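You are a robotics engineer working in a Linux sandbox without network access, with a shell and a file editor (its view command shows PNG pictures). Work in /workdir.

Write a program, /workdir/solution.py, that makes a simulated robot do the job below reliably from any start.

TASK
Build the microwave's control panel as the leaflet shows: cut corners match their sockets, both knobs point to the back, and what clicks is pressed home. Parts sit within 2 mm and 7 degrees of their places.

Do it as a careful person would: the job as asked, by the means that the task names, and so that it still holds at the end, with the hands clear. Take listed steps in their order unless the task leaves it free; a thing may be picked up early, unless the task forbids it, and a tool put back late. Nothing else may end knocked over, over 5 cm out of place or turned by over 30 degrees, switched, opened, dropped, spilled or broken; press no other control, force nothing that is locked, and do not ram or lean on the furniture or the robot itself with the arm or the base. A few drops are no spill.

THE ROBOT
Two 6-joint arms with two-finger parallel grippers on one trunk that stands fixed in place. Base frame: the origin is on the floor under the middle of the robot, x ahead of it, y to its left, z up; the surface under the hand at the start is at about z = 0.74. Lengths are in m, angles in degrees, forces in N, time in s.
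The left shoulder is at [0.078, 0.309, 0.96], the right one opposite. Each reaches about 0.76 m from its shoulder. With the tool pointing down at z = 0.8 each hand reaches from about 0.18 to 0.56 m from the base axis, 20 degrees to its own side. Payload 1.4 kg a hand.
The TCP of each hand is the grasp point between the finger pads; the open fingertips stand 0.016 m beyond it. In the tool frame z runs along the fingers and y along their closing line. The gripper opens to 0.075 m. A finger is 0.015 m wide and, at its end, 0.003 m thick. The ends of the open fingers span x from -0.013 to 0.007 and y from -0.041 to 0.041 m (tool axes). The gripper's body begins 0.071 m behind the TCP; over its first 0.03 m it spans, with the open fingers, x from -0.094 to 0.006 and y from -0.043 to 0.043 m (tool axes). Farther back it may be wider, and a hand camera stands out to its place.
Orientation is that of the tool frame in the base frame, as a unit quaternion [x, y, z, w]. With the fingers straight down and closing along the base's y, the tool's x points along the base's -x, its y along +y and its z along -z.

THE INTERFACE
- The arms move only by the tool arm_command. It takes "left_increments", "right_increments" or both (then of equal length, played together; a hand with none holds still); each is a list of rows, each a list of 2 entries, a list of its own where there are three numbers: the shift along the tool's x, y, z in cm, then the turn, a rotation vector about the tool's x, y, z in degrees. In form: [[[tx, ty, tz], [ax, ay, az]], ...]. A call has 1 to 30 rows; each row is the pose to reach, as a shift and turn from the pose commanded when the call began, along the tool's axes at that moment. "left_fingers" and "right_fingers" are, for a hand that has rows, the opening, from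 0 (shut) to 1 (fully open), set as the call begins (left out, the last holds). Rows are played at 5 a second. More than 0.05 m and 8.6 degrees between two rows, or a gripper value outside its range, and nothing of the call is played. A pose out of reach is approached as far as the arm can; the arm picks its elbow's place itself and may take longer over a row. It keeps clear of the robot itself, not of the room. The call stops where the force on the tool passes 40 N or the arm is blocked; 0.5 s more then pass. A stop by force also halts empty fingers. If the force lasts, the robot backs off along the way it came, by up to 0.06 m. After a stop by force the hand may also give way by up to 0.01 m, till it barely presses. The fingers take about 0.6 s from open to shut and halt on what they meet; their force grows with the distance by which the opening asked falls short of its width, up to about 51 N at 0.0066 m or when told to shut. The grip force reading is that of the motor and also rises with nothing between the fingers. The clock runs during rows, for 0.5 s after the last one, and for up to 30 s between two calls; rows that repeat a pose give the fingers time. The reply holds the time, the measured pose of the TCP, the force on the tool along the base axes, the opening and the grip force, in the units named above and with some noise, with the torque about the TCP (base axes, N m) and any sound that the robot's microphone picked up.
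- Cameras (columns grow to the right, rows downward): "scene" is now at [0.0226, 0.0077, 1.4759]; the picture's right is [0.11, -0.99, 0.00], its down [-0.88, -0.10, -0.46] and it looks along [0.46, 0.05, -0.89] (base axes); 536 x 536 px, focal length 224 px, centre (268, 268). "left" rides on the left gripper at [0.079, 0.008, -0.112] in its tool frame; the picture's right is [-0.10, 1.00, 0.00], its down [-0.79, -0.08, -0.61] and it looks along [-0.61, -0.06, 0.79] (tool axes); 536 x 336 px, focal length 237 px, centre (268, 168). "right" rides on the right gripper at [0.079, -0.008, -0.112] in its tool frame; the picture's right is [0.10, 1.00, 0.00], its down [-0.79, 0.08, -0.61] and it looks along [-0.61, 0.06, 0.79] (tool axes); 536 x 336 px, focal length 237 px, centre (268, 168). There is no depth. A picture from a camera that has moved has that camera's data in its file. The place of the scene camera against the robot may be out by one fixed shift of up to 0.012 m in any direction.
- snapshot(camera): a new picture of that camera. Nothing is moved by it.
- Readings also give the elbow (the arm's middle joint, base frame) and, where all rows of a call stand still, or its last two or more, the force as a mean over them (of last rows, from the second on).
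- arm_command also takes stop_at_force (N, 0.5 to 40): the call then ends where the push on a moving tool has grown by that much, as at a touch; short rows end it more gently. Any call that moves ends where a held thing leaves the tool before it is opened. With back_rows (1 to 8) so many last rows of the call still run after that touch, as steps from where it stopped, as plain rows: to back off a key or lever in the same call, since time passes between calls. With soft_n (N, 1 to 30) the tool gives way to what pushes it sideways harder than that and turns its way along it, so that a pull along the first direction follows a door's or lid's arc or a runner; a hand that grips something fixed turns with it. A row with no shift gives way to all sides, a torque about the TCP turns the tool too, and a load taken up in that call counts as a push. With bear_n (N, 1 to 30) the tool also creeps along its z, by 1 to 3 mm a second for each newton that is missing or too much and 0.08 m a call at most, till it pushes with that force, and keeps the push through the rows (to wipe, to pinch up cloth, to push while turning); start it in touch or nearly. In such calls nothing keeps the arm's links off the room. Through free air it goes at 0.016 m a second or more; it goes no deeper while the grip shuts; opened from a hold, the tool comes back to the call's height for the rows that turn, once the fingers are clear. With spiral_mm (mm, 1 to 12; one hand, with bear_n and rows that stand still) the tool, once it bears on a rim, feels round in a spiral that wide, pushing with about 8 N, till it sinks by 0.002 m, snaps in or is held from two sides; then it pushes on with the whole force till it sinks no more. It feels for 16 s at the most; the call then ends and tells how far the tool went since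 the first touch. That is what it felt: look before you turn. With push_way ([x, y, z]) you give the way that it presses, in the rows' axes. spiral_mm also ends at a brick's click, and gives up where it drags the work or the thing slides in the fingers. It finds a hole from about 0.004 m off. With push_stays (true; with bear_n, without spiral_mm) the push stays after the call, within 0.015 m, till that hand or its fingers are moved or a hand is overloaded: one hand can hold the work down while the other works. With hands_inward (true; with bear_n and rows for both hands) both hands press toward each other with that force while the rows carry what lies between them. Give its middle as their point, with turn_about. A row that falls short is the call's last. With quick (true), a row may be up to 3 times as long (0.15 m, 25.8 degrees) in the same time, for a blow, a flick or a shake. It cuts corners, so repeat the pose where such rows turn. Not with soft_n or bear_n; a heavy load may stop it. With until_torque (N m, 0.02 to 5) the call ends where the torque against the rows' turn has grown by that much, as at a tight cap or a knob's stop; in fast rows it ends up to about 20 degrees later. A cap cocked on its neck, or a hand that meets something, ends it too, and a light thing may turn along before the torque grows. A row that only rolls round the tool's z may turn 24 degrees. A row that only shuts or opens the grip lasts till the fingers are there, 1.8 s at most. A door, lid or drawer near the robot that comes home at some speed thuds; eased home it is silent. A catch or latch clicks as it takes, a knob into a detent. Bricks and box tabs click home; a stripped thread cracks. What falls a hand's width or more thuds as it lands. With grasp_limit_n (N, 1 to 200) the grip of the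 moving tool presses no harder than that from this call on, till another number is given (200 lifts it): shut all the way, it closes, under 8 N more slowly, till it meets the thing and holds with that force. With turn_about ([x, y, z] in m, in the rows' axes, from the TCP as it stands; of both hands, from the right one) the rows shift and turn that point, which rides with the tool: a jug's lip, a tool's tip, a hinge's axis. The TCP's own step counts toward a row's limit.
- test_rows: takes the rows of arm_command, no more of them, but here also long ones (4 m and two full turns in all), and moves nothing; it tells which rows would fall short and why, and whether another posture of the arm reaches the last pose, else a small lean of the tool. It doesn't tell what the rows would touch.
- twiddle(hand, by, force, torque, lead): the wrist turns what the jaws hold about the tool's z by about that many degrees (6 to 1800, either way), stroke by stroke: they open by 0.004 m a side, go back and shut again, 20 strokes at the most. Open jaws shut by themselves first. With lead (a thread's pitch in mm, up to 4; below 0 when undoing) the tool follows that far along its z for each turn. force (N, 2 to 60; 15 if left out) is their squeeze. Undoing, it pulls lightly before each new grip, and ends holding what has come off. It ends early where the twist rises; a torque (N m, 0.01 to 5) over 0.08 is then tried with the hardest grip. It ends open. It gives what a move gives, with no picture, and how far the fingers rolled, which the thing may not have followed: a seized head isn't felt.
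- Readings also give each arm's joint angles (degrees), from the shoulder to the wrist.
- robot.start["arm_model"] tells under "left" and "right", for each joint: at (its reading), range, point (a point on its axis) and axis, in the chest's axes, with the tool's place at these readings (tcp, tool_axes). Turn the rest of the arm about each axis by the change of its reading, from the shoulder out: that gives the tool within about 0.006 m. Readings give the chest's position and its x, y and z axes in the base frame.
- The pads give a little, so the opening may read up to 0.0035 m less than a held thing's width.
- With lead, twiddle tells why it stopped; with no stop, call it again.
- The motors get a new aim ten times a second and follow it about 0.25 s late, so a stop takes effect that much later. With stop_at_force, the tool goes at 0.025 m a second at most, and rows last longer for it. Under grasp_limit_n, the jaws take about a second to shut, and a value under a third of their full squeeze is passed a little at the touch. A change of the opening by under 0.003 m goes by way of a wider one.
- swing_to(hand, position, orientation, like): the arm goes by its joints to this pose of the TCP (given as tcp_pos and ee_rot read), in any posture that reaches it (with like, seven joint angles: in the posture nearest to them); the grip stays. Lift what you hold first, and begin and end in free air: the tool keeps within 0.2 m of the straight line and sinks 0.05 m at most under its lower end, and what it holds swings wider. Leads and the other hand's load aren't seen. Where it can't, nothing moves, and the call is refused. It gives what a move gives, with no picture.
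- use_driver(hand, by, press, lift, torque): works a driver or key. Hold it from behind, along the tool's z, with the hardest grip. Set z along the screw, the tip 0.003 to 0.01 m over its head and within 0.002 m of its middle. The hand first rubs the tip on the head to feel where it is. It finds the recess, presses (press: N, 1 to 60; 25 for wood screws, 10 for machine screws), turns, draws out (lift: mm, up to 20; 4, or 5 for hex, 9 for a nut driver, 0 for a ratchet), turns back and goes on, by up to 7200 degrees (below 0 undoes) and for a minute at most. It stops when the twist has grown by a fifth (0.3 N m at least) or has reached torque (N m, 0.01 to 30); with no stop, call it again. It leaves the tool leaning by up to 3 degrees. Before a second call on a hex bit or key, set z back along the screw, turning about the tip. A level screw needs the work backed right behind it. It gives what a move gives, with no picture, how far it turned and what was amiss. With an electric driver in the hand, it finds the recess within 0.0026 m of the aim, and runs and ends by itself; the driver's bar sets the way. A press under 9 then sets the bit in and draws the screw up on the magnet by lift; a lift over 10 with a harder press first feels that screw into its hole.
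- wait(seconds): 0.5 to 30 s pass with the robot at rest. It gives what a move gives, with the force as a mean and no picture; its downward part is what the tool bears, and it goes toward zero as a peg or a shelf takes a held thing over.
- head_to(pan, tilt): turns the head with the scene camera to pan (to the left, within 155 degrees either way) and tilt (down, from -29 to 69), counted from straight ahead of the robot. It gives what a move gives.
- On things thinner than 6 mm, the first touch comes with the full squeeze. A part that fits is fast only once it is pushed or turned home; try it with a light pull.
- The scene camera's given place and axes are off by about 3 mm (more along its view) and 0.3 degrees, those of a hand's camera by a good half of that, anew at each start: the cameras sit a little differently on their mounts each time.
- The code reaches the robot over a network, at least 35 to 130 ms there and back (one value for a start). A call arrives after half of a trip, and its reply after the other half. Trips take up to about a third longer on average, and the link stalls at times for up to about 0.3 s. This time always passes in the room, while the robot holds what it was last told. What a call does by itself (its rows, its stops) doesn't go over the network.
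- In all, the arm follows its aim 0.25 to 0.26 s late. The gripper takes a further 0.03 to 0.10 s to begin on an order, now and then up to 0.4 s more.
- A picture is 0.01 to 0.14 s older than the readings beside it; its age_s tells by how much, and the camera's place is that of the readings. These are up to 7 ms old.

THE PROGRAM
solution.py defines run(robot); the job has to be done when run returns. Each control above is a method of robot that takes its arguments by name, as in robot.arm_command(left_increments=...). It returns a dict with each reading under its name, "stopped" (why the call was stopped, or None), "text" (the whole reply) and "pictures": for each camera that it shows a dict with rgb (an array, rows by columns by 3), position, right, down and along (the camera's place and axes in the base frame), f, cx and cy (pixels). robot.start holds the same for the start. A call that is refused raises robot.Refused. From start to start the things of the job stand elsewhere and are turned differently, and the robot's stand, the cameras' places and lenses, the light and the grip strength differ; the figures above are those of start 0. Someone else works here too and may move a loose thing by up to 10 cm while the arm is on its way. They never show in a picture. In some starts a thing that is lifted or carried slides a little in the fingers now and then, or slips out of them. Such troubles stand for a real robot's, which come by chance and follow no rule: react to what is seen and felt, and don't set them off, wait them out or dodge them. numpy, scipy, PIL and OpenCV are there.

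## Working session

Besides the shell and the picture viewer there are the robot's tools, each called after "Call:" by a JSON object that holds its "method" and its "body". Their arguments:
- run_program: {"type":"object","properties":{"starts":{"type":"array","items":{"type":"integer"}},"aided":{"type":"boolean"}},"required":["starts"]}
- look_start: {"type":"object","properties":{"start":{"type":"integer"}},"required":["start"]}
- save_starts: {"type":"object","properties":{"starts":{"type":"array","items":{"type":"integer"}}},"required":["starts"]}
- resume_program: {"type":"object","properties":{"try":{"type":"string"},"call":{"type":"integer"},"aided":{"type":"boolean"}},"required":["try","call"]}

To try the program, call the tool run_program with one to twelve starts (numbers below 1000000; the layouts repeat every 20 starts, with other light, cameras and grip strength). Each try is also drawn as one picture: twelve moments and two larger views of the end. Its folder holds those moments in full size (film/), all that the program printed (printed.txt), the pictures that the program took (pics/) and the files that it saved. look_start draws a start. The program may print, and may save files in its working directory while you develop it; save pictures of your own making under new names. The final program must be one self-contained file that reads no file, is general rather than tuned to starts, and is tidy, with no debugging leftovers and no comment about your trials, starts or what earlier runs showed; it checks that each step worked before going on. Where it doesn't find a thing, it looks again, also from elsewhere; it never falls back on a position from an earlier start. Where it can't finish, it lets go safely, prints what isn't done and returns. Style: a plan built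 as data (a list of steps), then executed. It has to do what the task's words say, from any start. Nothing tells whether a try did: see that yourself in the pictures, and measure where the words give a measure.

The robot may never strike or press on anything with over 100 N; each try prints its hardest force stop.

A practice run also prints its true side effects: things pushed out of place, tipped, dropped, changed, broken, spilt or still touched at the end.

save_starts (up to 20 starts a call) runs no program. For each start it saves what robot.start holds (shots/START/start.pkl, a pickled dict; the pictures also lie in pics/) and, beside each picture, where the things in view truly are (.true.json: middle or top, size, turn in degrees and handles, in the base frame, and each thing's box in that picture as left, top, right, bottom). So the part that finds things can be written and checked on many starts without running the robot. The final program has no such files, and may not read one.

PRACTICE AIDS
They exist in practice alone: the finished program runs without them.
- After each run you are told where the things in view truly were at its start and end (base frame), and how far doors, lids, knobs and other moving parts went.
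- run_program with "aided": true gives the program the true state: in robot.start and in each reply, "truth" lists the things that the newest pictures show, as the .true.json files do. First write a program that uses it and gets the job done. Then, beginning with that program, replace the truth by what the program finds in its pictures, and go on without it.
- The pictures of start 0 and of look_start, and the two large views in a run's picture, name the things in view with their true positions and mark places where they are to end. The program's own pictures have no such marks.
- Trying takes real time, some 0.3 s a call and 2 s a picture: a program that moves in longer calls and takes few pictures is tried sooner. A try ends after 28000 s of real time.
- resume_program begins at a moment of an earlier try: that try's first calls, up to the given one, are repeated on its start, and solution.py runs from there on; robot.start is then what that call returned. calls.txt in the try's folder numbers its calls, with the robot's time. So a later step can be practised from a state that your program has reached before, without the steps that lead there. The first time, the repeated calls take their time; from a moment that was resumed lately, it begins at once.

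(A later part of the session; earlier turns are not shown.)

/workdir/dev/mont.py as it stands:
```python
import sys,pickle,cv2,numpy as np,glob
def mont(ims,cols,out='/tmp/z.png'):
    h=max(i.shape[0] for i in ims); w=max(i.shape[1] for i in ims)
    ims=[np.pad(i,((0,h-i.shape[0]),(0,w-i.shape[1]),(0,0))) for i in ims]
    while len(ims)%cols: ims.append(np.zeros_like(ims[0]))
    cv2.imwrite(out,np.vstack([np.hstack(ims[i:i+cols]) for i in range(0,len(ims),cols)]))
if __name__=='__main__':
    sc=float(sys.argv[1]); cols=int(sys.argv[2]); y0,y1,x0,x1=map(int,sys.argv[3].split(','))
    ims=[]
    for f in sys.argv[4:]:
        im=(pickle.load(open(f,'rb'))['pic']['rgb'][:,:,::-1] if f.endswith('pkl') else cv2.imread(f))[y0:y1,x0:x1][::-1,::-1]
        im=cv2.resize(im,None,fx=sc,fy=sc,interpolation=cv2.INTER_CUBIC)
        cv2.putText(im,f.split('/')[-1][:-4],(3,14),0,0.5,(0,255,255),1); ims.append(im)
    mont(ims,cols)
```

```bash
cd /workdir; cat src/k_seating.py src/l_job.py dev/x_full.py dev/dbg.py
```

```text
# ---------------------------------------------------------------- seating parts


@dataclass(eq=False)
class Step:
    """One part of the leaflet.

    x: its place along the board; foot: its foot's height over the board when home; entry: that height when it first meets its seat;
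    way: how it is brought in; press: where it is pressed till it clicks, if it does; plug: the size of what has to mate.
    """
    kind: Kind
    x: float
    foot: float
    entry: float
    way: callable
    press: tuple = None
    plug: tuple = None

    def seats(self, board):
        return board @ frame([self.x, 0, self.foot], yaw=np.arange(0, 360, self.kind.period))


def shove(pose, down=0.0, along=(0, 0), rows=2):
    """A stroke: the part goes to the pose while it is pressed down and pushed sideways."""
    return rows, pose, np.array([*along, -down], float)


class Seating:
    """A held part over its seat. Poses and forces are given in the seat's frame."""

    def __init__(self, bench, hold, step, goal):
        self.bench, self.hold, self.arm, self.step, self.goal = bench, hold, hold.arm, step, goal
        self.mouth, self.view, self.clicks = step.entry - step.foot, None, clicks(bench)

    def tool(self, pose):
        return self.view.to_arm @ self.goal @ pose @ inv(self.arm.in_hand)

    @property
    def part(self):
        """Where the part is by the arm's readings."""
        return inv(self.view.to_arm @ self.goal) @ self.arm.pose @ self.arm.in_hand

    @property
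    def miss(self):
        return gap(frame(), self.part)

    def look(self, learn=False):
        earlier, self.view = self.view, self.bench.look(self.arm, learn=learn)
        if earlier is not None and earlier.anchored and not self.view.anchored and not learn:
            self.view.to_arm, self.view.anchored = earlier.to_arm, True
        check_hold(self.arm, self.view)
        note('  MISS', self.view.anchored, self.miss, truth_at(self.goal))  #D

    def hover(self, pose, within=1.5):
        for _ in range(3):
            self.arm.settle(self.tool(pose), within / 1.5, 2.5)
            self.look()
            if apart(self.part, pose) < within:
                break

    def work(self, *strokes):
        self.arm.work([(rows, self.tool(pose), self.goal[:3, :3] @ force) for rows, pose, force in strokes], foot_of(self.hold))
        note('   felt', strokes[-1][2], self.miss)  #D

    def land(self, pose, force):
        """Comes down by position, and pushes only once it must be in touch: a push into free air would carry the soft arm aside."""
        self.work(shove(raised(pose, 1)), shove(raised(pose, -2)), shove(raised(pose, -2), force))

    def lift_off(self):
        self.arm.relax()
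        rise(self.arm, max(4, self.mouth + 6 - self.miss[2]))

    def gauge(self):
        """Corrects the part's distance from the camera, knowing that its foot rests on the seat's mouth."""
        part, eye = self.part, apply(self.part @ inv(self.arm.in_hand), self.arm.mount[:3, 3])
        sight = unit(apply(part, [0, 0, 8]) - eye)
        shift = sight * (self.mouth - part[2, 3]) / sight[2]
        note('  gauge', shift @ sight)  #D
        if np.linalg.norm(shift) < 4.5:
            self.arm.in_hand = self.arm.in_hand @ inv(part) @ frame(0.7 * shift) @ part

    def is_in(self):
        miss = self.miss
        return clicks(self.bench) > self.clicks or -4 < miss[2] < 0.5 * self.mouth and np.hypot(*miss[:2]) < 3.5


def clicks(bench):
    """How many parts are clicked home, going by the sounds of those that went in and those that came out again."""
    return bench.sounds.count('snap') - bench.sounds.count('pop')


def corner_first(seating, sense, offset):
    """Dips one corner, slides it against the seat's walls and then stands the part up, so that errors of some mm don't matter."""
    step, arm, mouth = seating.step, seating.arm, seating.mouth
    plug = np.array(step.plug or step.kind.size[:2])
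    corners = unit(disc(2, corners=8)) if step.kind.round else rect(2, 2)
    dip = 3.0 if step.kind.round else np.clip(0.11 * plug.min(), 1.5, 3.0)
    terrain = terrain_of(seating.bench, margin=1.0)

    def canted(corner, back, height=0.0):
        slope = np.degrees(np.arctan(np.minimum(dip / plug, 0.22))) * corner
        return nudge([*(-sense * back * corner), mouth + height, -slope[1], slope[0], 0])

    def awkwardness(corner):
        tool = seating.tool(canted(corner, offset))
        squeeze = terrain.clearance(raised(inv(seating.view.to_arm) @ tool, 1), hand_points(arm.opening + 1.5)) < 0
        return 3 * squeeze + 6 * (arm.leeway(tool) < 1) + sense * unit(corner) @ inv(arm.in_hand)[:2, 0]

    for corner in sorted(corners, key=awkwardness)[:4]:
        note(' way', corner)  #D
        along = sense * unit(corner)
        seating.hover(canted(corner, offset, 6))
        seating.land(canted(corner, offset), 2.2)
        for push in (1.0, 1.8, 2.6):
            seating.work(shove(canted(corner, -0.6, -2), 2.2, push * along, 3))
            if seating.miss[:2] @ along > 4:
                break
        else:
            seating.work(shove(frame([0, 0, mouth - 3]), 3, 1.5 * along, 4), shove(frame(), 6, rows=4), shove(frame(), 6),
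                         shove(frame(), 2, rows=3))
        seating.look()
        if seating.is_in():
            return True
        if np.hypot(*seating.miss[:2]) < 6 and tilt_of(seating.part) < 4:
            seating.gauge()
        seating.lift_off()
    return False


def into_socket(seating):
    return corner_first(seating, 1, 2.6)


def over_peg(seating):
    return corner_first(seating, -1, 1.7 if seating.step.kind.round else 2.0)


def onto_clips(seating):
    """Lays the fuse into the mouths of its clips. On their far slope it shows clearly how it lies, and it rolls in from there."""
    for _ in range(6):
        eye = apply(inv(seating.arm.in_hand), seating.arm.mount[:3, 3])
        away = -np.sign(eye[0])
        rest = frame([0.8 * away, 0, seating.mouth])
        seating.hover(raised(rest, 5), 1.2)
        seating.land(rest, 1.0)
        seating.look()
        x, y, z = seating.miss[:3] - [0, 0, seating.mouth]
        beyond = unit(np.array([away * eye[2], abs(eye[0])])) @ [x, z]
        note('NOTE lay', beyond, y)  #D
        if -0.6 < beyond < 2.3 and abs(y) < 2.2 and z < 3.5:
            return True
        seating.lift_off()
    return False


def stir(seating, spot, offset):
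    """Slides the fascia's middle or, once one end is down, its other end to a spot. Friction holds the soft arm back, so it is led on."""
    for _ in range(5):
        ends = apply(seating.part, POSTS) - POSTS
        high = ends[:, 2] > seating.mouth - 3.5
        error = (np.r_[spot, 0] - ends) * [1, 1, 0] * high[:, None]
        if not high.any() or np.abs(error).max() < 0.45:
            break
        swing = np.degrees((error[1, 1] - error[0, 1]) / np.ptp(POSTS))
        offset += np.r_[(error.sum(0) / [high.sum(), 2, 1]).clip(-2.5, 2.5), 0, 0, swing]
        offset = offset.clip(-14, 14)
        seating.work(shove(nudge(offset) @ frame([0, 0, ends[:, 2].mean() - 2]), 1.5))
    return offset


def onto_posts(seating):
    """Lowers the fascia over the shafts and keys, and feels about till both of its sleeves are on the posts."""
    def height():
        return apply(seating.part, POSTS)[:, 2].max()

    for _ in range(4):
        note(' way')  #D
        seating.hover(frame([0, 0, seating.mouth + 8]), 0.9)
        seating.land(frame([0, 0, seating.mouth]), 1.5)
        seating.look()
        offset = np.zeros(6)
        for spot in ((0, 0), (0, 1.5), (0, -1.5), (0.9, -1.5), (0.9, 1.5), (-0.9, 1.5), (-0.9, -1.5)):
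            note('  stir', spot, apply(seating.part, POSTS) - POSTS)  #D
            if height() < seating.mouth - 3.5:
                seating.work(shove(frame(), 6, rows=5), shove(frame(), 6), shove(frame(), 2, rows=3))
                seating.look()
                if height() < 3.5:
                    return True
            offset = stir(seating, spot, offset)
        seating.look()
        seating.lift_off()
    return False


def seat(bench, hold, step, goal):
    """Brings the held part into its seat and lets it go."""
    arm, seating = hold.arm, Seating(bench, hold, step, goal)
    note('SEAT', yaw_of(goal), 'pitch', np.degrees(np.arcsin(-hold.tool[2, 0])), 'heading', wrap(yaw_of(goal @ hold.tool) - 180), 'leeway', arm.leeway(goal @ hold.tool), 'tip', apply(hold.tool, PAD)[:, 2].min())  #D
    travel(arm, raised(goal, seating.mouth + 16) @ inv(arm.in_hand), terrain_of(bench))
    seating.look(learn=True)
    if not step.way(seating):
        raise Trouble(f'the {step.kind.name} does not go in')
    if step.press and step.kind is not FUSE and clicks(bench) <= seating.clicks:
        seating.work(shove(frame(), 13, rows=5), shove(frame(), 13), shove(frame(), 2, rows=4))
    arm.held.fitted = True
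    let_go(bench, hold, goal)


def hand_for(bench, tools, opening, terrain):
    """The arm that takes one of these tool poses most easily, and the index of that pose."""
    costs = np.array([strain(arm, raised(tools, 3), opening, terrain) + np.abs(gap(arm.pose, tools)[:, 3:]).sum(1) / 300
                      + (apart(arm.pose, tools) > 100) for arm in bench.arms])
    for side, i in np.column_stack(np.unravel_index(np.argsort(costs, None)[:8], costs.shape)):
        arm = bench.arms[side]
        make_way(bench, arm)
        if np.isfinite(costs[side, i]) and reachable(arm, tools[i], 20):
            return arm, i
    raise Trouble('no hand reaches there')


def poke(bench, thing, point, forces=(10, 17, 24)):
    """Presses on a part with the shut fingertips, harder and harder till something clicks. Returns the arm that did it."""
    headings = (-30, 0, 30) if thing.kind is FUSE else range(-90, 91, 30)
    tools = np.array([grasp(Grip(0, heading, 0, 0), pitch) for heading in headings for pitch in PITCHES])
    tips = np.array([PAD[(PAD @ tool[2, :3]).argmin()] for tool in tools])
    tools = frame(apply(thing.pose, point) - apply(tools, tips[:, None])[:, 0]) @ tools
    arm, i = hand_for(bench, tools, 0, terrain_of(bench, margin=1.0))
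    note('POKE', thing.kind.name, arm.side, 'pitch', np.degrees(np.arcsin(-tools[i][2, 0])), 'heading', wrap(yaw_of(tools[i]) - 180))  #D
    travel(arm, raised(tools[i], 22), terrain_of(bench), 0)
    tool, before = bench.look(arm, learn=False).to_arm @ tools[i], clicks(bench)
    proud = 4.7 if thing.kind is FUSE else 1.5
    arm.settle(raised(tool, proud + 5), 0.9, 2.5)
    try:
        arm.work([(3, raised(tool, proud - 3), 0 * UP), (2, raised(tool, proud - 3), -3 * UP)], tips[i])
        for force in forces:
            note('  poked', force, arm.pose[:3, 3] - tool[:3, 3])  #D
            if clicks(bench) > before or apart(arm.pose, tool) > 5:
                break
            arm.work([(5, tool, -force * UP), (1, tool, -force * UP)], tips[i])
        arm.relax()
    except Stopped:
        pass
    rise(arm, 30)
    return arm


def centre_fuse(bench, fuse):
    """Shuts the fingers round the fuse's ends and its clips together, which sets it between the end stops."""
    tools = fuse.pose @ np.array([grasp(Grip(0, heading, 32, 3.7), pitch) for heading in (0, 180) for pitch in PITCHES])
    arm, i = hand_for(bench, tools, 43, terrain_of(bench, margin=1.0))
    note('NOTE centre')  #D
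    travel(arm, raised(tools[i], 22), terrain_of(bench), 43)
    arm.settle(bench.look(arm, learn=False).to_arm @ tools[i], 1.5, 0.8)
    arm.relax()
    arm.grip(0)
    note('NOTE width', arm.opening)  #D
    arm.grip(43)
    rise(arm, 30)
    return arm


def check_seat(bench, arm, thing):
    """Looks how a part that has been let go sits. Returns by how much it misses its place, and the fit's support."""
    view = bench.look(arm, learn=False)
    others = bench.in_the_way(view, [other for other in bench.things if other.fitted and other is not thing])
    if thing.kind is FUSE:
        others += [(CLIPS, inv(view.pose) @ bench.board)]
        found = [refine(view, view.pose, FUSE, raised(thing.pose, z), spread(0.3, 2, 0.5, 3, 0.1, 1), others, 2.5) for z in (0, 4.7)]
    else:
        found = [refine(view, view.pose, thing.kind, thing.pose, spread(0.7, 0.7, 2, 2, 2, 2), others, 2.5)]
    pose, _, support = max(found, key=lambda entry: np.nan_to_num(entry[2]))
    note('  AFTER', gap(thing.pose, pose), support, truth_at(thing.pose))  #D
    return gap(thing.pose, pose), support


# ---------------------------------------------------------------- the job

PLAN = [
    Step(FUSE, -18, 5.1, 9.8, onto_clips, press=(0, 0, 6)),
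    Step(BUZZER, 50, 0, RIM, into_socket, press=(0, 0, 13)),
    Step(RELAY, -74, 0, RIM, into_socket, press=(0, 0, 16.5)),
    Step(DISPLAY, -114, 0, RIM, into_socket, press=(0, 0, 17)),
    Step(TIMER, 14, 0, RIM, into_socket),
    Step(SELECTOR, -44, 0, RIM, into_socket),
    Step(SWITCH, 74, 0, RIM, into_socket, press=(0, 0, 15.5)),
    Step(SWITCH, 98, 0, RIM, into_socket, press=(0, 0, 15.5)),
    Step(PLUNGER, 126, 0, RIM, into_socket),
    Step(START_KEY, 98, 9, 13.4, over_peg, plug=(12, 20)),
    Step(STOP_KEY, 74, 9, 13.4, over_peg, plug=(12, 20)),
    Step(FASCIA, 0, 7.5, 18, onto_posts, press=(-15, 0, 16)),
    Step(BEZEL, -114, 20.4, 23.5, into_socket, press=(0, 0, 3.4), plug=(42.8, 18.3)),
    Step(SMALL_KNOB, -44, 24.5, 34, over_peg, plug=(6, 6)),
    Step(LARGE_KNOB, 14, 24.5, 34, over_peg, plug=(6, 6)),
]


def look_at(bench, spot, wanted):
    """Looks at a spot on the table from close by and from several sides, until something that is wanted shows."""
    arm = min(bench.arms, key=lambda arm: apart(arm.root, spot) + 0.5 * apart(arm.pose, spot))
    make_way(bench, arm)
    target = np.r_[spot[:2, 3], 0]
    toward = np.degrees(np.arctan2(*(target - arm.root[:3, 3])[1::-1]))
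    for swing in (0, 45, -45):
        poses = [viewpoint(arm, target, toward + swing, pitch, 260, pitch + 18) for pitch in (15, 25, 35, 45, 0, -15)]
        pose = next((pose for pose in poses if arm.leeway(pose) > 5 and reachable(arm, pose, 0)), None)
        if pose is not None:
            travel(arm, pose, terrain_of(bench), FULL_OPENING, headroom=50)
            bench.survey(bench.look(arm))
            if wanted():
                return


def find(bench, kind):
    """The likeliest loose part of that kind; if none is known, it is looked for where it was last and then everywhere."""
    def candidates():
        return [thing for thing in bench.loose() if thing.kind is kind]

    if kind in bench.missed:
        spot = bench.missed.pop(kind)
        if not any(apart(thing.pose, spot) < 120 and thing.score > 0.6 for thing in candidates()):
            look_at(bench, spot, lambda: any(apart(thing.pose, spot) < 120 for thing in candidates()))
    if not candidates():
        look_around(bench)
    if not candidates():
        raise Trouble(f'the {kind.name} is nowhere to be seen')
    return max(candidates(), key=worth)


def others_than(bench, thing):
    return placed(other for other in bench.things if other is not thing)


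def first_reachable(hold, choices):
    for _, pose, is_seat in choices:
        if reachable(hold.arm, pose @ hold.tool, 25):
            return pose, is_seat
    raise Trouble('the hand can take its part nowhere')


def bring(bench, step, thing):
    """Takes a part to its seat, changing grip on the table as often as needed. Returns the arm that seated it."""
    for _ in range(5):
        routes = Routes(bench, step.kind, others_than(bench, thing), step.seats(bench.board))
        hold = pick(bench, thing, routes.picks(thing.pose))
        pose, is_seat = first_reachable(hold, routes.puts(hold, thing.pose))
        if is_seat:
            seat(bench, hold, step, pose)
            return hold.arm
        put(bench, hold, pose)
    raise Trouble(f'the {step.kind.name} comes no nearer to its seat')


def set_down(bench, arm):
    """Puts a held part on the nearest free spot of the table."""
    kind, here = arm.held.kind, arm.pose @ arm.in_hand
    hold = Hold(arm, inv(arm.in_hand), min(kind.grips, key=lambda grip: abs(grip.width - arm.opening)))
    put(bench, hold, first_reachable(hold, Ground(bench, kind, others_than(bench, arm.held)).rests(hold, here))[0])


def recover(bench):
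    """Gets the hands free and clear after trouble."""
    for arm in bench.arms:
        if arm.held is not None and arm.opening > 4:
            rise(arm, 25)
            set_down(bench, arm)
        elif arm.held is not None:
            bench.forget(arm.held, arm.pose @ arm.in_hand)
            arm.held = None
        if terrain_of(bench).clearance(arm.pose, hand_points(arm.opening)) < 15:
            arm.grip(min(arm.opening + 6, FULL_OPENING))
            rise(arm, 35)


def fitted_in(bench, step):
    return next((thing for thing in bench.things if thing.fitted and thing.kind is step.kind
                 and apart(thing.pose, step.seats(bench.board)[0]) < 5), None)


def press_home(bench, arm, step, thing):
    """Presses a part that has been let go till it clicks."""
    due = sum(other.press is not None and fitted_in(bench, other) is not None for other in PLAN)
    for attempt in range(3):
        miss, support = check_seat(bench, arm, thing)
        if clicks(bench) >= due or not step.press:
            return
        if thing.kind is FUSE and (abs(miss[1]) > 0.5 or attempt):
            check_seat(bench, centre_fuse(bench, thing), thing)
        arm = poke(bench, thing, step.press)
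    note('NOTE UNLATCHED')  #D
    bench.sounds.append('snap')


def carry_out(bench, step):
    for _ in range(7):
        try:
            if fitted_in(bench, step) is None:
                bring(bench, step, find(bench, step.kind))
            thing = fitted_in(bench, step)
            press_home(bench, min(bench.arms, key=lambda arm: apart(arm.pose, thing.pose)), step, thing)
            return
        except Trouble as trouble:
            note('TROUBLE', trouble)  #D
            recover(bench)
    raise Trouble(f'the {step.kind.name} could not be fitted')
def run(robot):
    bench = Bench(robot)
    done = 0
    try:
        take_bearings(bench)
        look_around(bench)
        checkpoint(bench)
        for step in PLAN:
            carry_out(bench, step)
            done += 1
            checkpoint(bench)
        for arm in bench.arms:
            park(bench, arm)
    except Exception as e:
        import traceback
        note('CRASH', traceback.format_exc())
        print('CRASH', repr(e)[:100])
    print(done, 'done; cpu', round(time.process_time()), 'real', round(time.time() - DBG['t0']))
import pickle, time, os
np.set_printoptions(precision=2, suppress=True, linewidth=220)
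DBG = dict(calls=0, views=0, truth={}, t0=time.time(), last=[])
def fmt(a):
    if isinstance(a, (float, np.floating)): return f'{a:.2f}'
    if isinstance(a, (list, tuple)): return '[' + ' '.join(fmt(x) for x in a) + ']'
    if isinstance(a, np.ndarray): return '[' + ' '.join(f'{x:.2f}' for x in a.ravel()) + ']'
    return str(a)
def note(*a):
    with open('log.txt', 'a') as f: f.write(f"c{DBG['calls']} v{DBG['views']} " + ' '.join(fmt(x) for x in a) + '\n')
def gist(reply):
    return [l for l in reply['text'].split('\n') if l and not l.startswith(('left_', 'right_', 'chest', 'head')) and 'joints allow' not in l and 'stops so far' not in l]
def trace_call(arm, reply):
    DBG['calls'] += 1
    odd = gist(reply)[1:]
    if odd: note('TEXT', odd)
def trace_truth(r):
    DBG['calls'] += 1
    DBG['last'] = r.get('truth') or []
    if 'heard' in r['text']: note('SNAPSHOT TEXT', [l for l in r['text'].split('\n') if 'heard' in l])
    for t in DBG['last']: DBG['truth'][(t['name'], tuple(np.round(t['centre'][:2], 2)))] = t
def trace_view(bench, arm, view):
    DBG['views'] += 1
    ok, png = cv2.imencode('.png', view.rgb.astype('u1'))
    pickle.dump(dict(png=png, f=view.focus, pose=view.pose, side=arm.side, mount=arm.mount, opening=arm.opening, board=bench.board, truth=DBG['last'], anchored=view.anchored,
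                     held=None if arm.held is None else (arm.held.kind.name, arm.in_hand), things=[(t.kind.name, bench.place_of(t), t.fitted) for t in bench.things]), open(f"v{DBG['views']:03d}.pkl", 'wb'))
def report(bench):
    for t in bench.things: note('THING', t.kind.name, t.pose[:3, 3], yaw_of(t.pose), t.score, t.distance)
    pickle.dump(list(DBG['truth'].values()), open('truth.pk', 'wb'))
    print(len(bench.things), 'things; missing', [k.name for k in KINDS if sum(t.kind is k for t in bench.things) < 1 + (k is SWITCH)], 'cpu', round(time.process_time()), 'real', round(time.time() - DBG['t0']))
def state_of(bench):
    arms = [{k: v for k, v in a.__dict__.items() if k not in ('robot', 'reply', 'held', 'sounds')} for a in bench.arms]
    return dict(arms=arms, board=bench.board, board_sigmas=bench.board_sigmas, covariance=bench.covariance, things=[(t.kind.name, t.pose, t.score, t.distance, t.fitted) for t in bench.things],
                held=[None if a.held is None else bench.things.index(a.held) for a in bench.arms], calls=DBG['calls'], views=DBG['views'], extra=getattr(bench, 'extra', None))
def checkpoint(bench):
    pickle.dump(state_of(bench), open(f"ck{DBG['calls']:04d}.pk", 'wb')); note('CHECKPOINT')
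def restore(bench, path):
    s = pickle.load(open(path, 'rb')); K = {k.name: k for k in KINDS}
    bench.board, bench.board_sigmas, bench.covariance = s['board'], s['board_sigmas'], s['covariance']
    bench.things = [Thing(K[n], *rest) for n, *rest in s['things']]
    for a, d, h in zip(bench.arms, s['arms'], s['held']): a.__dict__.update(d); a.held = None if h is None else bench.things[h]
    DBG['calls'], DBG['views'] = s['calls'], s['views']
    return s

def resumed(robot, path):
    bench = object.__new__(Bench); bench.robot = robot; bench.rng = np.random.default_rng(0); bench.sounds = []; bench.missed = {}
    bench.arms = [object.__new__(Arm) for _ in range(2)]
    for a in bench.arms: a.robot = robot; a.reply = robot.start; a.load = np.zeros(6); a.sounds = bench.sounds
    restore(bench, '/workdir/runs/' + path)
    for a in bench.arms: a.read(robot.start)
    return bench
def trace_move(arm, before, aims, path, moved, learn):
    with open('moves.pk', 'ab') as f: pickle.dump(dict(side=arm.side, before=before, aims=aims, goal=path[-1], q=arm.q, joints=arm.joints, way=arm.way, moved=moved, learn=learn, call=DBG['calls'], held=arm.held is not None), f)
def truth_at(goal, r=14):
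    return [(t['name'][-6:], np.array(t['centre']) * 1000, np.array(t['foot_top_z']) * 1000, t['yaw'], t['tilt']) for t in DBG['last'] if apart(frame(np.array(t['centre']) * 1000), goal) < r]
HOOK = None
```

```bash
cd /workdir; ls runs/027_start1 | head -5; grep -n "" runs/027_start1/log.txt | awk -F: '{print}' | grep -A90 "PICK fascia" | grep -v "settle\|anchor " | cut -c1-260 | head -130
```

```text
calls.txt
ck0103.pk
ck0152.pk
ck0183.pk
ck0214.pk
563:c558 v158 PICK fascia [300.79 133.60] -96.50 left cost 0.01 width 24.20 opening 35.20 pitch 16.00 heading -6.63
565:c561 v159   recognise fascia [2.65 1.28 -0.49 0.11 -0.22 0.23] 0.72 [0.13 0.55 0.14]
566:c561 v159   inspect [301.76 130.83 -1.36] -96.27 0.72 [[fascia [303.00 139.00 748.00] [740.00 756.00] -96.00 0]]
569:c563 v160   track [-0.25 0.25 -0.22 0.18 -0.06 -0.14] 0.73 z -1.20 tool [-2.52 2.17 -10.92 -0.10 1.03 -0.35]
573:c566 v161   track [-0.14 0.23 -0.07 0.07 -0.02 -0.02] 0.72 z -1.27 tool [-0.69 -0.30 1.34 0.12 0.42 -0.15]
574:c567 v161   gripped 22.90 60.00
575:c568 v162   in hand [-0.08 -0.57 -0.43 0.30 0.13 -0.10] 0.72 opening 22.90
576:c570 v163   in hand [-0.01 0.05 -0.03 0.10 0.01 0.02] 0.81 opening 22.90
577:c571 v163 PUT [330.00 120.00] -120.00
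579:c574 v164   in hand [-0.01 0.02 -0.05 0.03 0.01 0.02] 0.83 opening 22.90
580:c575 v164   down [0.34 -1.66 -0.94 -0.18 0.14 -0.28]
581:c579 v164 PICK fascia [328.39 120.54] -120.28 left cost 0.01 width 58 opening 75.00 pitch 16.00 heading -120.28
583:c582 v165   recognise fascia [-0.23 1.28 -1.03 0.06 0.14 0.05] 0.82 [0.07 0.72 0.08]
584:c582 v165   inspect [329.61 120.10 -1.03] -120.23 0.82 [[fascia [331.00 129.00 748.00] [740.00 756.00] -120.00 0]]
589:c586 v166   track [-0.09 -0.25 -0.65 0.19 -0.00 0.12] 0.83 z -1.37 tool [-4.42 2.13 -14.85 -0.46 -0.27 0.25]
593:c589 v167   track [0.08 -0.07 -0.07 0.05 -0.02 -0.00] 0.84 z -1.44 tool [0.67 1.59 0.28 -0.19 -0.03 0.19]
594:c590 v167   gripped 57.20 60.00
595:c591 v168   in hand [-0.04 0.38 0.07 0.01 -0.08 0.00] 0.84 opening 57.20
596:c593 v169   in hand [-0.00 0.01 0.02 -0.03 -0.03 -0.01] 0.84 opening 57.20
597:c594 v169 SEAT -90.61 pitch 15.96 heading -90.62 leeway 32.69 tip 5.53
598:c597 v170   in hand [-0.00 -0.01 -0.01 -0.04 0.02 -0.01] 0.86 opening 57.20
599:c597 v170   MISS False [-2.74 -0.35 26.66 -0.32 0.29 0.34] [[ timer [505.00 66.00 774.00] [756.00 791.00] -90.00 0] [fascia [504.00 81.00 799.00] [789.00 808.00] -90.00 1]]
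600:c597 v170  way
606:c603 v171   in hand [-0.01 0.01 0.01 0.03 0.03 -0.01] 0.85 opening 57.20
607:c603 v171   MISS False [0.31 -2.61 17.14 -0.37 0.07 -0.25] [[ timer [505.00 66.00 774.00] [756.00 791.00] -90.00 0] [fascia [502.00 81.00 789.00] [780.00 798.00] -90.00 1]]
613:c608 v172   in hand [-0.00 -0.01 0.02 -0.01 0.01 -0.01] 0.85 opening 57.20
614:c608 v172   MISS False [0.07 -0.00 18.55 0.07 0.35 0.00] [[ timer [505.00 66.00 774.00] [756.00 791.00] -90.00 0] [fascia [505.00 81.00 790.00] [781.00 799.00] -90.00 1]]
615:c609 v172    felt [0.00 0.00 -1.50] [-0.46 1.11 8.63 0.08 -0.31 0.13]
616:c610 v173   in hand [-0.01 -0.00 -0.07 -0.02 -0.01 -0.01] 0.85 opening 57.20
617:c610 v173   MISS False [-0.48 1.11 8.56 0.06 -0.32 0.12] [[ timer [505.00 66.00 774.00] [756.00 791.00] -90.00 0] [fascia [505.00 79.00 781.00] [772.00 790.00] -90.00 1]]
618:c610 v173   stir [0 0] [-0.47 0.79 7.71 -0.48 1.43 9.41]
619:c611 v173    felt [0.00 0.00 -1.50] [1.60 -0.12 7.12 0.17 -0.28 -0.20]
620:c612 v173    felt [0.00 0.00 -1.50] [-0.88 1.01 7.08 0.12 -0.46 0.11]
621:c613 v173    felt [0.00 0.00 -1.50] [1.44 -0.13 7.14 0.09 -0.36 -0.22]
622:c614 v173    felt [0.00 0.00 -1.50] [-0.65 1.50 7.99 0.19 -0.54 0.12]
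623:c615 v173    felt [0.00 0.00 -1.50] [1.57 0.08 8.15 0.14 -0.45 -0.20]
624:c615 v173   stir [0 1.50] [1.57 0.60 6.95 1.56 -0.44 9.34]
625:c616 v173    felt [0.00 0.00 -1.50] [-0.74 1.14 7.97 0.33 -0.55 0.15]
626:c617 v173    felt [0.00 0.00 -1.50] [1.10 -0.07 7.15 0.22 -0.54 -0.19]
627:c618 v173    felt [0.00 0.00 -1.50] [-1.26 0.63 6.73 0.13 -0.79 -0.10]
628:c619 v173    felt [0.00 0.00 -1.50] [1.19 0.39 7.19 -0.20 -0.44 0.07]
629:c620 v173    felt [0.00 0.00 -1.50] [-1.54 2.12 7.92 -0.11 -0.45 0.56]
630:c620 v173   stir [0 -1.50] [-1.53 0.63 6.73 -1.55 3.61 9.10]
631:c621 v173    felt [0.00 0.00 -1.50] [1.20 0.86 7.34 0.35 -0.55 -0.01]
632:c622 v173    felt [0.00 0.00 -1.50] [-0.91 1.25 7.69 0.34 -0.71 -0.00]
633:c623 v173    felt [0.00 0.00 -1.50] [1.40 -0.50 7.56 0.56 -0.87 -0.47]
634:c624 v173    felt [0.00 0.00 -1.50] [-1.68 0.59 7.45 0.76 -0.81 -0.12]
635:c625 v173    felt [0.00 0.00 -1.50] [0.89 -0.72 6.78 0.62 -0.78 -0.46]
636:c625 v173   stir [0.90 -1.50] [0.91 0.49 4.72 0.87 -1.93 8.84]
637:c625 v173   stir [0.90 1.50] [0.91 0.49 4.72 0.87 -1.93 8.84]
638:c626 v173    felt [0.00 0.00 -1.50] [0.84 -0.61 7.02 0.32 -0.61 -0.50]
639:c627 v173    felt [0.00 0.00 -1.50] [0.83 -0.40 7.44 0.03 -0.45 -0.54]
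640:c628 v173    felt [0.00 0.00 -1.50] [-1.43 0.87 7.18 0.09 -0.46 0.18]
641:c629 v173    felt [0.00 0.00 -1.50] [1.39 0.34 7.11 -0.08 -0.42 0.09]
642:c630 v173    felt [0.00 0.00 -1.50] [1.38 0.94 7.45 -0.08 -0.27 0.25]
643:c630 v173   stir [-0.90 1.50] [1.39 0.29 6.73 1.38 1.59 8.16]
644:c631 v173    felt [0.00 0.00 -1.50] [-0.97 2.39 7.59 0.07 -0.46 0.42]
645:c632 v173    felt [0.00 0.00 -1.50] [1.30 1.09 7.56 0.09 -0.45 0.26]
646:c633 v173    felt [0.00 0.00 -1.50] [-1.78 2.51 7.21 0.32 -0.72 0.25]
647:c634 v173    felt [0.00 0.00 -1.50] [1.03 1.10 7.20 0.35 -0.87 -0.07]
648:c635 v173    felt [0.00 0.00 -1.50] [-1.40 1.67 7.31 0.37 -0.80 0.32]
649:c635 v173   stir [-0.90 -1.50] [-1.39 0.84 5.20 -1.42 2.50 9.42]
650:c636 v173    felt [0.00 0.00 -1.50] [0.57 -0.59 6.69 0.31 -0.79 -0.42]
651:c637 v173    felt [0.00 0.00 -1.50] [-1.67 0.48 6.91 0.51 -0.89 -0.08]
652:c638 v173    felt [0.00 0.00 -1.50] [0.68 -0.33 7.08 0.70 -1.05 -0.37]
653:c639 v173    felt [0.00 0.00 -1.50] [-2.03 0.81 6.90 0.84 -1.07 -0.20]
654:c640 v173    felt [0.00 0.00 -1.50] [0.33 -0.46 5.89 0.79 -1.14 -0.37]
655:c641 v174   in hand [0.05 0.00 0.04 -0.02 -0.29 -0.00] 0.84 opening 57.20
656:c641 v174   MISS False [0.38 -0.46 5.93 0.77 -1.43 -0.37] [[ timer [505.00 66.00 774.00] [756.00 791.00] -90.00 0] [fascia [504.00 80.00 778.00] [766.00 791.00] -90.00 2]]
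657:c643 v174  way
663:c649 v175   in hand [0.03 -0.00 0.07 -0.01 -0.08 -0.01] 0.85 opening 57.20
664:c649 v175   MISS False [1.90 -0.81 17.63 0.09 -0.16 -0.36] [[ timer [505.00 66.00 774.00] [756.00 791.00] -90.00 0] [fascia [504.00 79.00 789.00] [780.00 798.00] -90.00 1]]
670:c655 v176   in hand [0.02 0.00 0.04 -0.01 -0.04 -0.00] 0.85 opening 57.20
671:c655 v176   MISS False [-0.23 -1.64 18.01 -0.56 -0.10 0.11] [[ timer [505.00 66.00 774.00] [756.00 791.00] -90.00 0] [fascia [503.00 79.00 790.00] [781.00 799.00] -90.00 1]]
--
843:c802 v189 PICK fascia [411.44 119.24] -89.77 left cost 0.01 width 58 opening 75.00 pitch 16.00 heading -89.77
845:c805 v190   recognise fascia [1.09 0.98 -0.34 0.03 -0.09 0.08] 0.83 [0.10 0.68 0.07]
846:c805 v190   inspect [412.43 118.16 -0.34] -89.70 0.83 [[fascia [414.00 128.00 748.00] [740.00 756.00] -89.00 0]]
849:c807 v191   track [0.31 -0.76 -0.86 0.10 0.01 0.02] 0.83 z -0.98 tool [-4.08 1.35 -14.10 0.01 -0.09 0.28]
855:c812 v192   track [0.76 0.28 0.49 -0.05 0.03 0.05] 0.83 z -0.49 tool [0.48 -1.02 0.18 0.07 -0.09 -0.25]
856:c813 v192   gripped 57.70 59.20
857:c814 v193   in hand [-0.64 0.53 -0.18 0.05 0.16 0.13] 0.81 opening 57.70
858:c816 v194   in hand [-0.00 -0.00 -0.02 -0.07 -0.06 -0.02] 0.82 opening 57.70
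859:c817 v194 SEAT -90.61 pitch 16.11 heading -90.72 leeway 34.81 tip 4.45
860:c820 v195   in hand [-0.00 -0.03 -0.06 -0.08 0.01 -0.01] 0.82 opening 57.70
861:c820 v195   MISS False [0.69 -0.11 27.85 0.05 -0.04 -0.06] [[ timer [505.00 66.00 774.00] [756.00 791.00] -90.00 0] [fascia [505.00 81.00 800.00] [792.00 809.00] -90.00 0]]
862:c820 v195  way
868:c826 v196   in hand [0.01 -0.01 -0.00 -0.08 -0.02 -0.01] 0.82 opening 57.70
869:c826 v196   MISS False [0.63 0.02 19.28 -0.22 -0.05 0.07] [[ timer [505.00 66.00 774.00] [756.00 791.00] -90.00 0] [fascia [505.00 80.00 792.00] [783.00 800.00] -90.00 0]]
870:c827 v196    felt [0.00 0.00 -1.50] [0.76 0.02 8.66 0.26 -0.13 0.13]
871:c828 v197   in hand [0.01 0.02 0.05 -0.04 -0.04 0.01] 0.83 opening 57.70
872:c828 v197   MISS False [0.77 0.04 8.71 0.22 -0.16 0.13] [[ timer [505.00 66.00 774.00] [756.00 791.00] -90.00 0] [fascia [505.00 80.00 781.00] [773.00 790.00] -90.00 1]]
873:c828 v197   stir [0 0] [0.77 -0.31 8.28 0.77 0.39 9.13]
874:c829 v197    felt [0.00 0.00 -1.50] [-0.08 0.79 9.03 0.08 0.00 0.03]
875:c830 v197    felt [0.00 0.00 -1.50] [-0.40 1.29 9.65 0.34 -0.10 0.05]
876:c831 v197    felt [0.00 0.00 -1.50] [1.31 0.35 9.21 0.67 -0.28 -0.15]
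877:c832 v197    felt [0.00 0.00 -1.50] [0.02 0.39 8.79 0.76 -0.53 -0.20]
878:c833 v197    felt [0.00 0.00 -1.50] [0.96 -0.62 7.25 0.56 -0.67 -0.08]
879:c833 v197   stir [0 1.50] [0.97 -0.40 5.47 0.95 -0.84 9.02]
880:c834 v197    felt [0.00 0.00 -1.50] [-0.15 0.17 7.09 0.68 -0.51 0.10]
881:c835 v197    felt [0.00 0.00 -1.50] [-0.22 0.28 7.15 0.58 -0.58 0.18]
882:c836 v197    felt [0.00 0.00 -1.50] [0.15 0.04 7.00 0.50 -0.49 0.16]
883:c837 v197    felt [0.00 0.00 -1.50] [-0.24 0.39 7.01 0.49 -0.51 0.24]
884:c838 v197    felt [0.00 0.00 -1.50] [0.03 0.50 7.05 0.40 -0.41 0.32]
885:c838 v197   stir [0 -1.50] [0.04 -0.33 5.97 0.02 1.33 8.14]
886:c839 v197    felt [0.00 0.00 -1.50] [0.39 0.77 6.50 0.35 -0.66 0.30]
887:c840 v197    felt [0.00 0.00 -1.50] [1.52 0.41 7.05 0.76 -0.77 0.27]
888:c841 v197    felt [0.00 0.00 -1.50] [0.01 -0.27 7.29 0.88 -0.69 -0.10]
889:c842 v197    felt [0.00 0.00 -1.50] [-0.41 -0.49 6.42 0.82 -0.77 -0.27]
890:c842 v197   stir [0.90 -1.50] [-0.39 0.24 4.39 -0.42 -1.21 8.44]
891:c843 v197    felt [0.00 0.00 -1.50] [0.77 -1.03 6.31 0.83 -0.78 -0.36]
892:c844 v197    felt [0.00 0.00 -1.50] [-0.07 -0.35 6.24 0.65 -0.75 -0.32]
893:c845 v197    felt [0.00 0.00 -1.50] [1.45 -1.54 5.92 0.55 -0.76 -0.61]
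894:c846 v197    felt [0.00 0.00 -1.50] [0.25 -1.08 5.42 0.44 -1.00 -0.49]
895:c847 v197    felt [0.00 0.00 -1.50] [1.42 -1.39 5.23 0.52 -0.91 -0.41]
896:c847 v197   stir [0.90 1.50] [1.44 -0.29 2.84 1.39 -2.49 7.62]
897:c848 v197    felt [0.00 0.00 -1.50] [-0.10 -0.53 5.44 0.53 -1.00 -0.17]
898:c849 v197    felt [0.00 0.00 -1.50] [1.25 -0.84 5.69 0.29 -0.90 -0.20]
899:c850 v197    felt [0.00 0.00 -1.50] [0.79 0.62 6.11 0.06 -0.56 0.44]
900:c850 v197   stir [-0.90 1.50] [0.80 -0.53 4.64 0.78 1.76 7.59]
901:c851 v197    felt [0.00 0.00 -1.50] [0.02 1.67 6.90 0.24 -0.59 0.61]
902:c852 v197    felt [0.00 0.00 -1.50] [-0.47 1.94 6.89 0.40 -0.60 0.63]
903:c853 v197    felt [0.00 0.00 -1.50] [-0.51 1.85 6.84 0.63 -0.86 0.58]
904:c854 v197    felt [0.00 0.00 -1.50] [-1.44 1.57 6.49 0.54 -0.76 0.65]
905:c855 v197    felt [0.00 0.00 -1.50] [0.87 0.90 6.76 0.75 -0.93 0.18]
906:c855 v197   stir [-0.90 -1.50] [0.89 0.44 4.30 0.85 1.36 9.23]
907:c856 v197    felt [0.00 0.00 -1.50] [-1.67 0.90 6.87 0.78 -0.78 0.05]
908:c857 v197    felt [0.00 0.00 -1.50] [-0.02 -0.86 6.64 0.85 -0.77 -0.43]
909:c858 v197    felt [0.00 0.00 -1.50] [-1.59 -0.08 6.66 0.83 -0.78 -0.27]
910:c859 v197    felt [0.00 0.00 -1.50] [-1.58 -0.08 6.76 0.83 -0.78 -0.27]
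```

View /workdir/start0/pics/000_scene.png

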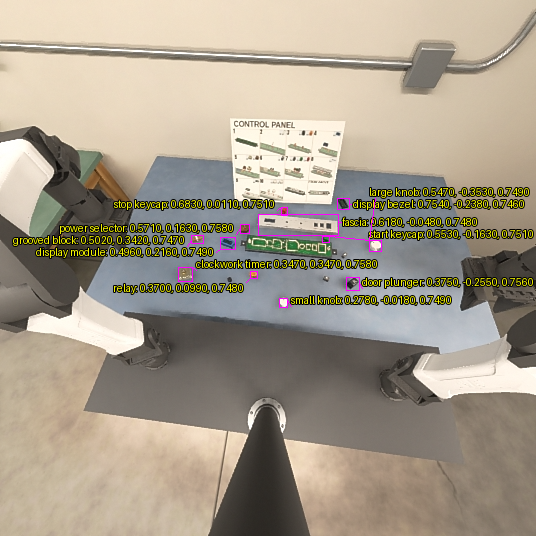

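```bash
cd /workdir; cat dev/show.py; cat dev/rect.py; python3 dev/show.py 027_start1 1.6 all v170r v173r v174r v174
```

```text
"""show.py RUN scale crop v1 v2 ... : views with model overlays. crop = 'all' or 'tip' or y0,y1,x0,x1 ; suffix r on view = raw"""
import sys,pickle
sys.path[:0]=['/workdir','/workdir/dev']
from solution import *
from mont import mont
K={k.name:k for k in KINDS}
def load(run,n):
    d=pickle.load(open(f'/workdir/runs/{run}/v{int(n):03d}.pkl','rb'))
    rgb=cv2.imdecode(d['png'],1); hand=inv(d['mount'])
    v=View(dict(rgb=rgb,f=d['f'],cx=268,cy=168),d['pose'],[(fingers(d['opening']),hand),(palm(d['opening']),hand)])
    v.anchored=d['anchored']; v.to_arm=np.eye(4)
    return v,d
def draw(v,items,sc,crop=(0,336,0,536),label=''):
    y0,y1,x0,x1=crop
    im=cv2.resize(np.ascontiguousarray(v.rgb[y0:y1,x0:x1,::-1].astype('u1')),None,fx=sc,fy=sc,interpolation=cv2.INTER_CUBIC)
    for shape,T,col in items:
        e=Edges(v,shape,inv(v.pose)@T,v.blockers)
        for p in (e.uv+0.5-[x0,y0])*sc: cv2.circle(im,(int(p[0]),int(p[1])),0 if sc<3 else 1,col,-1)
    im=np.ascontiguousarray(im[::-1,::-1]); cv2.putText(im,label,(3,14),0,0.5,(0,255,255),1)
    return im
if __name__=='__main__':
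    run,sc,crop=sys.argv[1],float(sys.argv[2]),sys.argv[3]
    crop={'all':(0,336,0,536),'tip':(70,220,160,376),'wide':(40,260,100,436)}.get(crop) or tuple(map(int,crop.split(',')))
    ims=[]
    for n in sys.argv[4:]:
        v,d=load(run,n.rstrip('r'))
        items=[]
        if not n.endswith('r'):
            items=[(BOARD,d['board'],(255,255,0))]+[(K[k].shape,T,(255,0,255)) for k,T,f in d['things'] if not (d['held'] and d['held'][0]==k)]
            if d['held']: items.append((K[d['held'][0]].shape,v.pose@inv(d['mount'])@d['held'][1],(0,255,255)))
        ims.append(draw(v,items,sc,crop,n))
    mont(ims,max(1,min(len(ims),int(1600//ims[0].shape[1]))))
"""rect.py plane value  a0,a1,b0,b1 scale RUN:v ... ; plane x|y|z in board frame, grid every 2 mm"""
import sys
sys.path[:0]=['/workdir','/workdir/dev']
from show import *
ax='xyz'.index(sys.argv[1]); val=float(sys.argv[2]); a0,a1,b0,b1=map(float,sys.argv[3].split(',')); sc=float(sys.argv[4])
oth=[i for i in range(3) if i!=ax]; ims=[]
for s in sys.argv[5:]:
    run,n=s.split(':'); v,d=load(run,n)
    A,B=np.meshgrid(np.arange(a0,a1,1/sc),np.arange(b1,b0,-1/sc)); P=np.zeros(A.shape+(3,)); P[...,ax]=val; P[...,oth[0]]=A; P[...,oth[1]]=B
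    uv=v.pixel(apply(d['board'],P.reshape(-1,3))).reshape(A.shape+(2,)).astype('f4')
    im=np.ascontiguousarray(cv2.remap(v.rgb,uv[...,0],uv[...,1],cv2.INTER_CUBIC).clip(0,255).astype('u1')[...,::-1])
    for a in range(int(np.ceil(a0/2))*2,int(a1),2):
        for b in range(int(np.ceil(b0/2))*2,int(b1),2): cv2.circle(im,(int((a-a0)*sc),int((b1-b)*sc)),2 if a%10==0 and b%10==0 else 1,(0,0,255) if a%10==0 or b%10==0 else (0,255,255),-1)
    cv2.putText(im,s+' eye '+str(np.round(apply(inv(d['board']),v.pose[:3,3]))),(3,14),0,0.45,(0,255,255),1); ims.append(im)
mont(ims,max(1,min(len(ims),int(1600//ims[0].shape[1]))))Traceback (most recent call last):
  File "/workdir/dev/show.py", line 26, in <module>
    v,d=load(run,n.rstrip('r'))
        ~~~~^^^^^^^^^^^^^^^^^^^
  File "/workdir/dev/show.py", line 8, in load
    d=pickle.load(open(f'/workdir/runs/{run}/v{int(n):03d}.pkl','rb'))
                                               ~~~^^^
ValueError: invalid literal for int() with base 10: 'v170'
```

View /tmp/z.png

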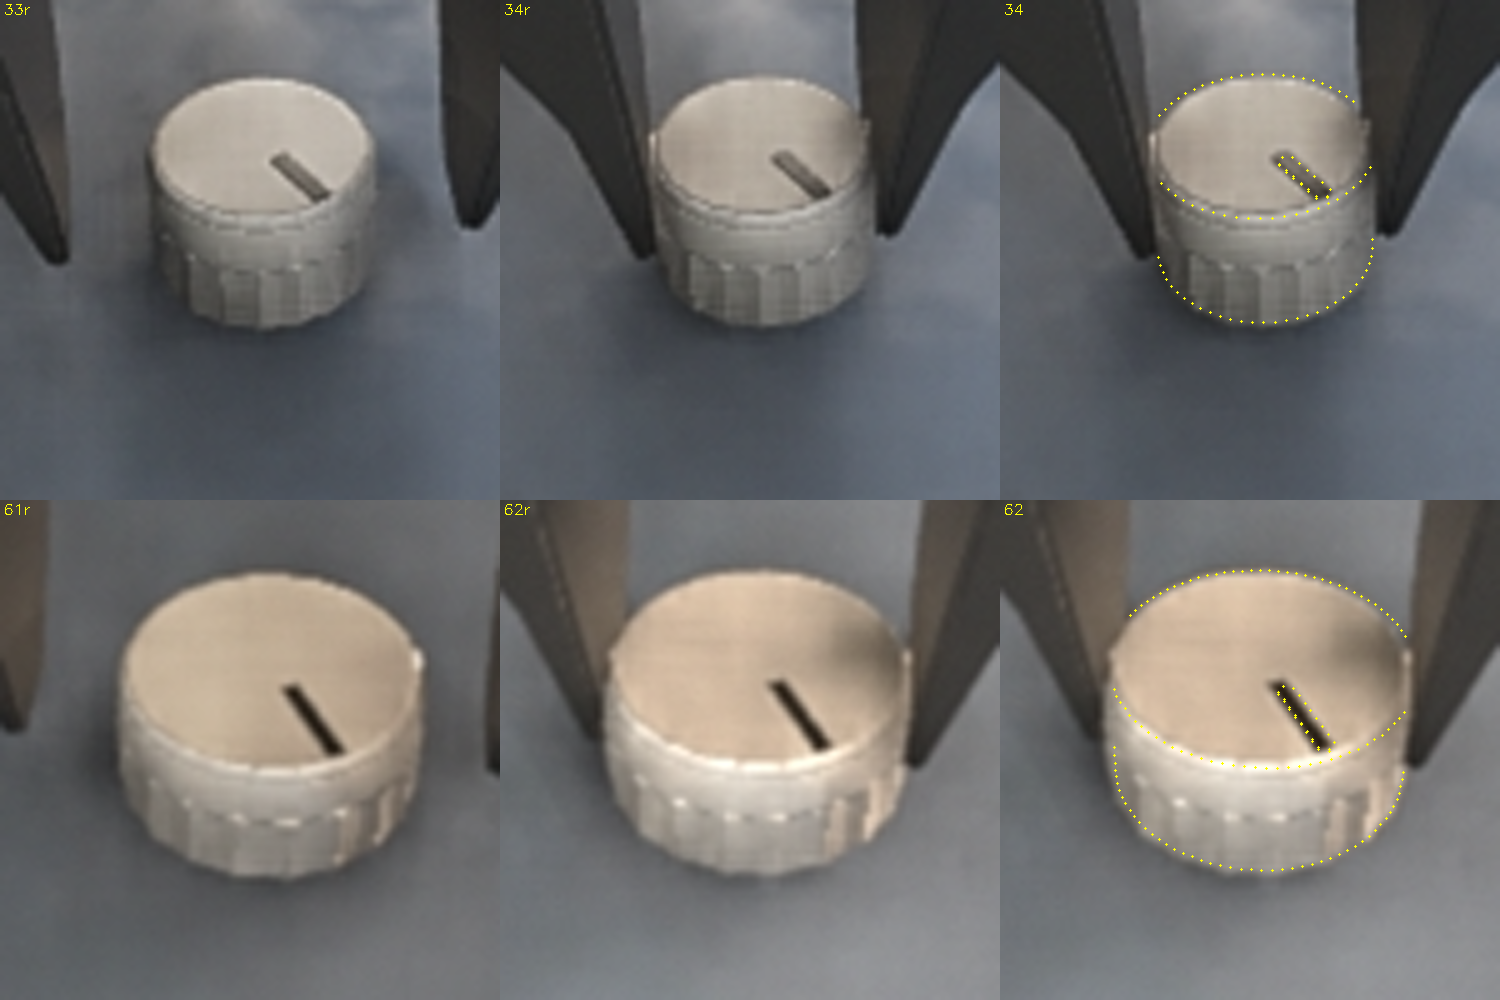

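```bash
cd /workdir; python3 dev/show.py 027_start1 1.45 all 170r 173r 174r 174
```

```text
(no output)
```

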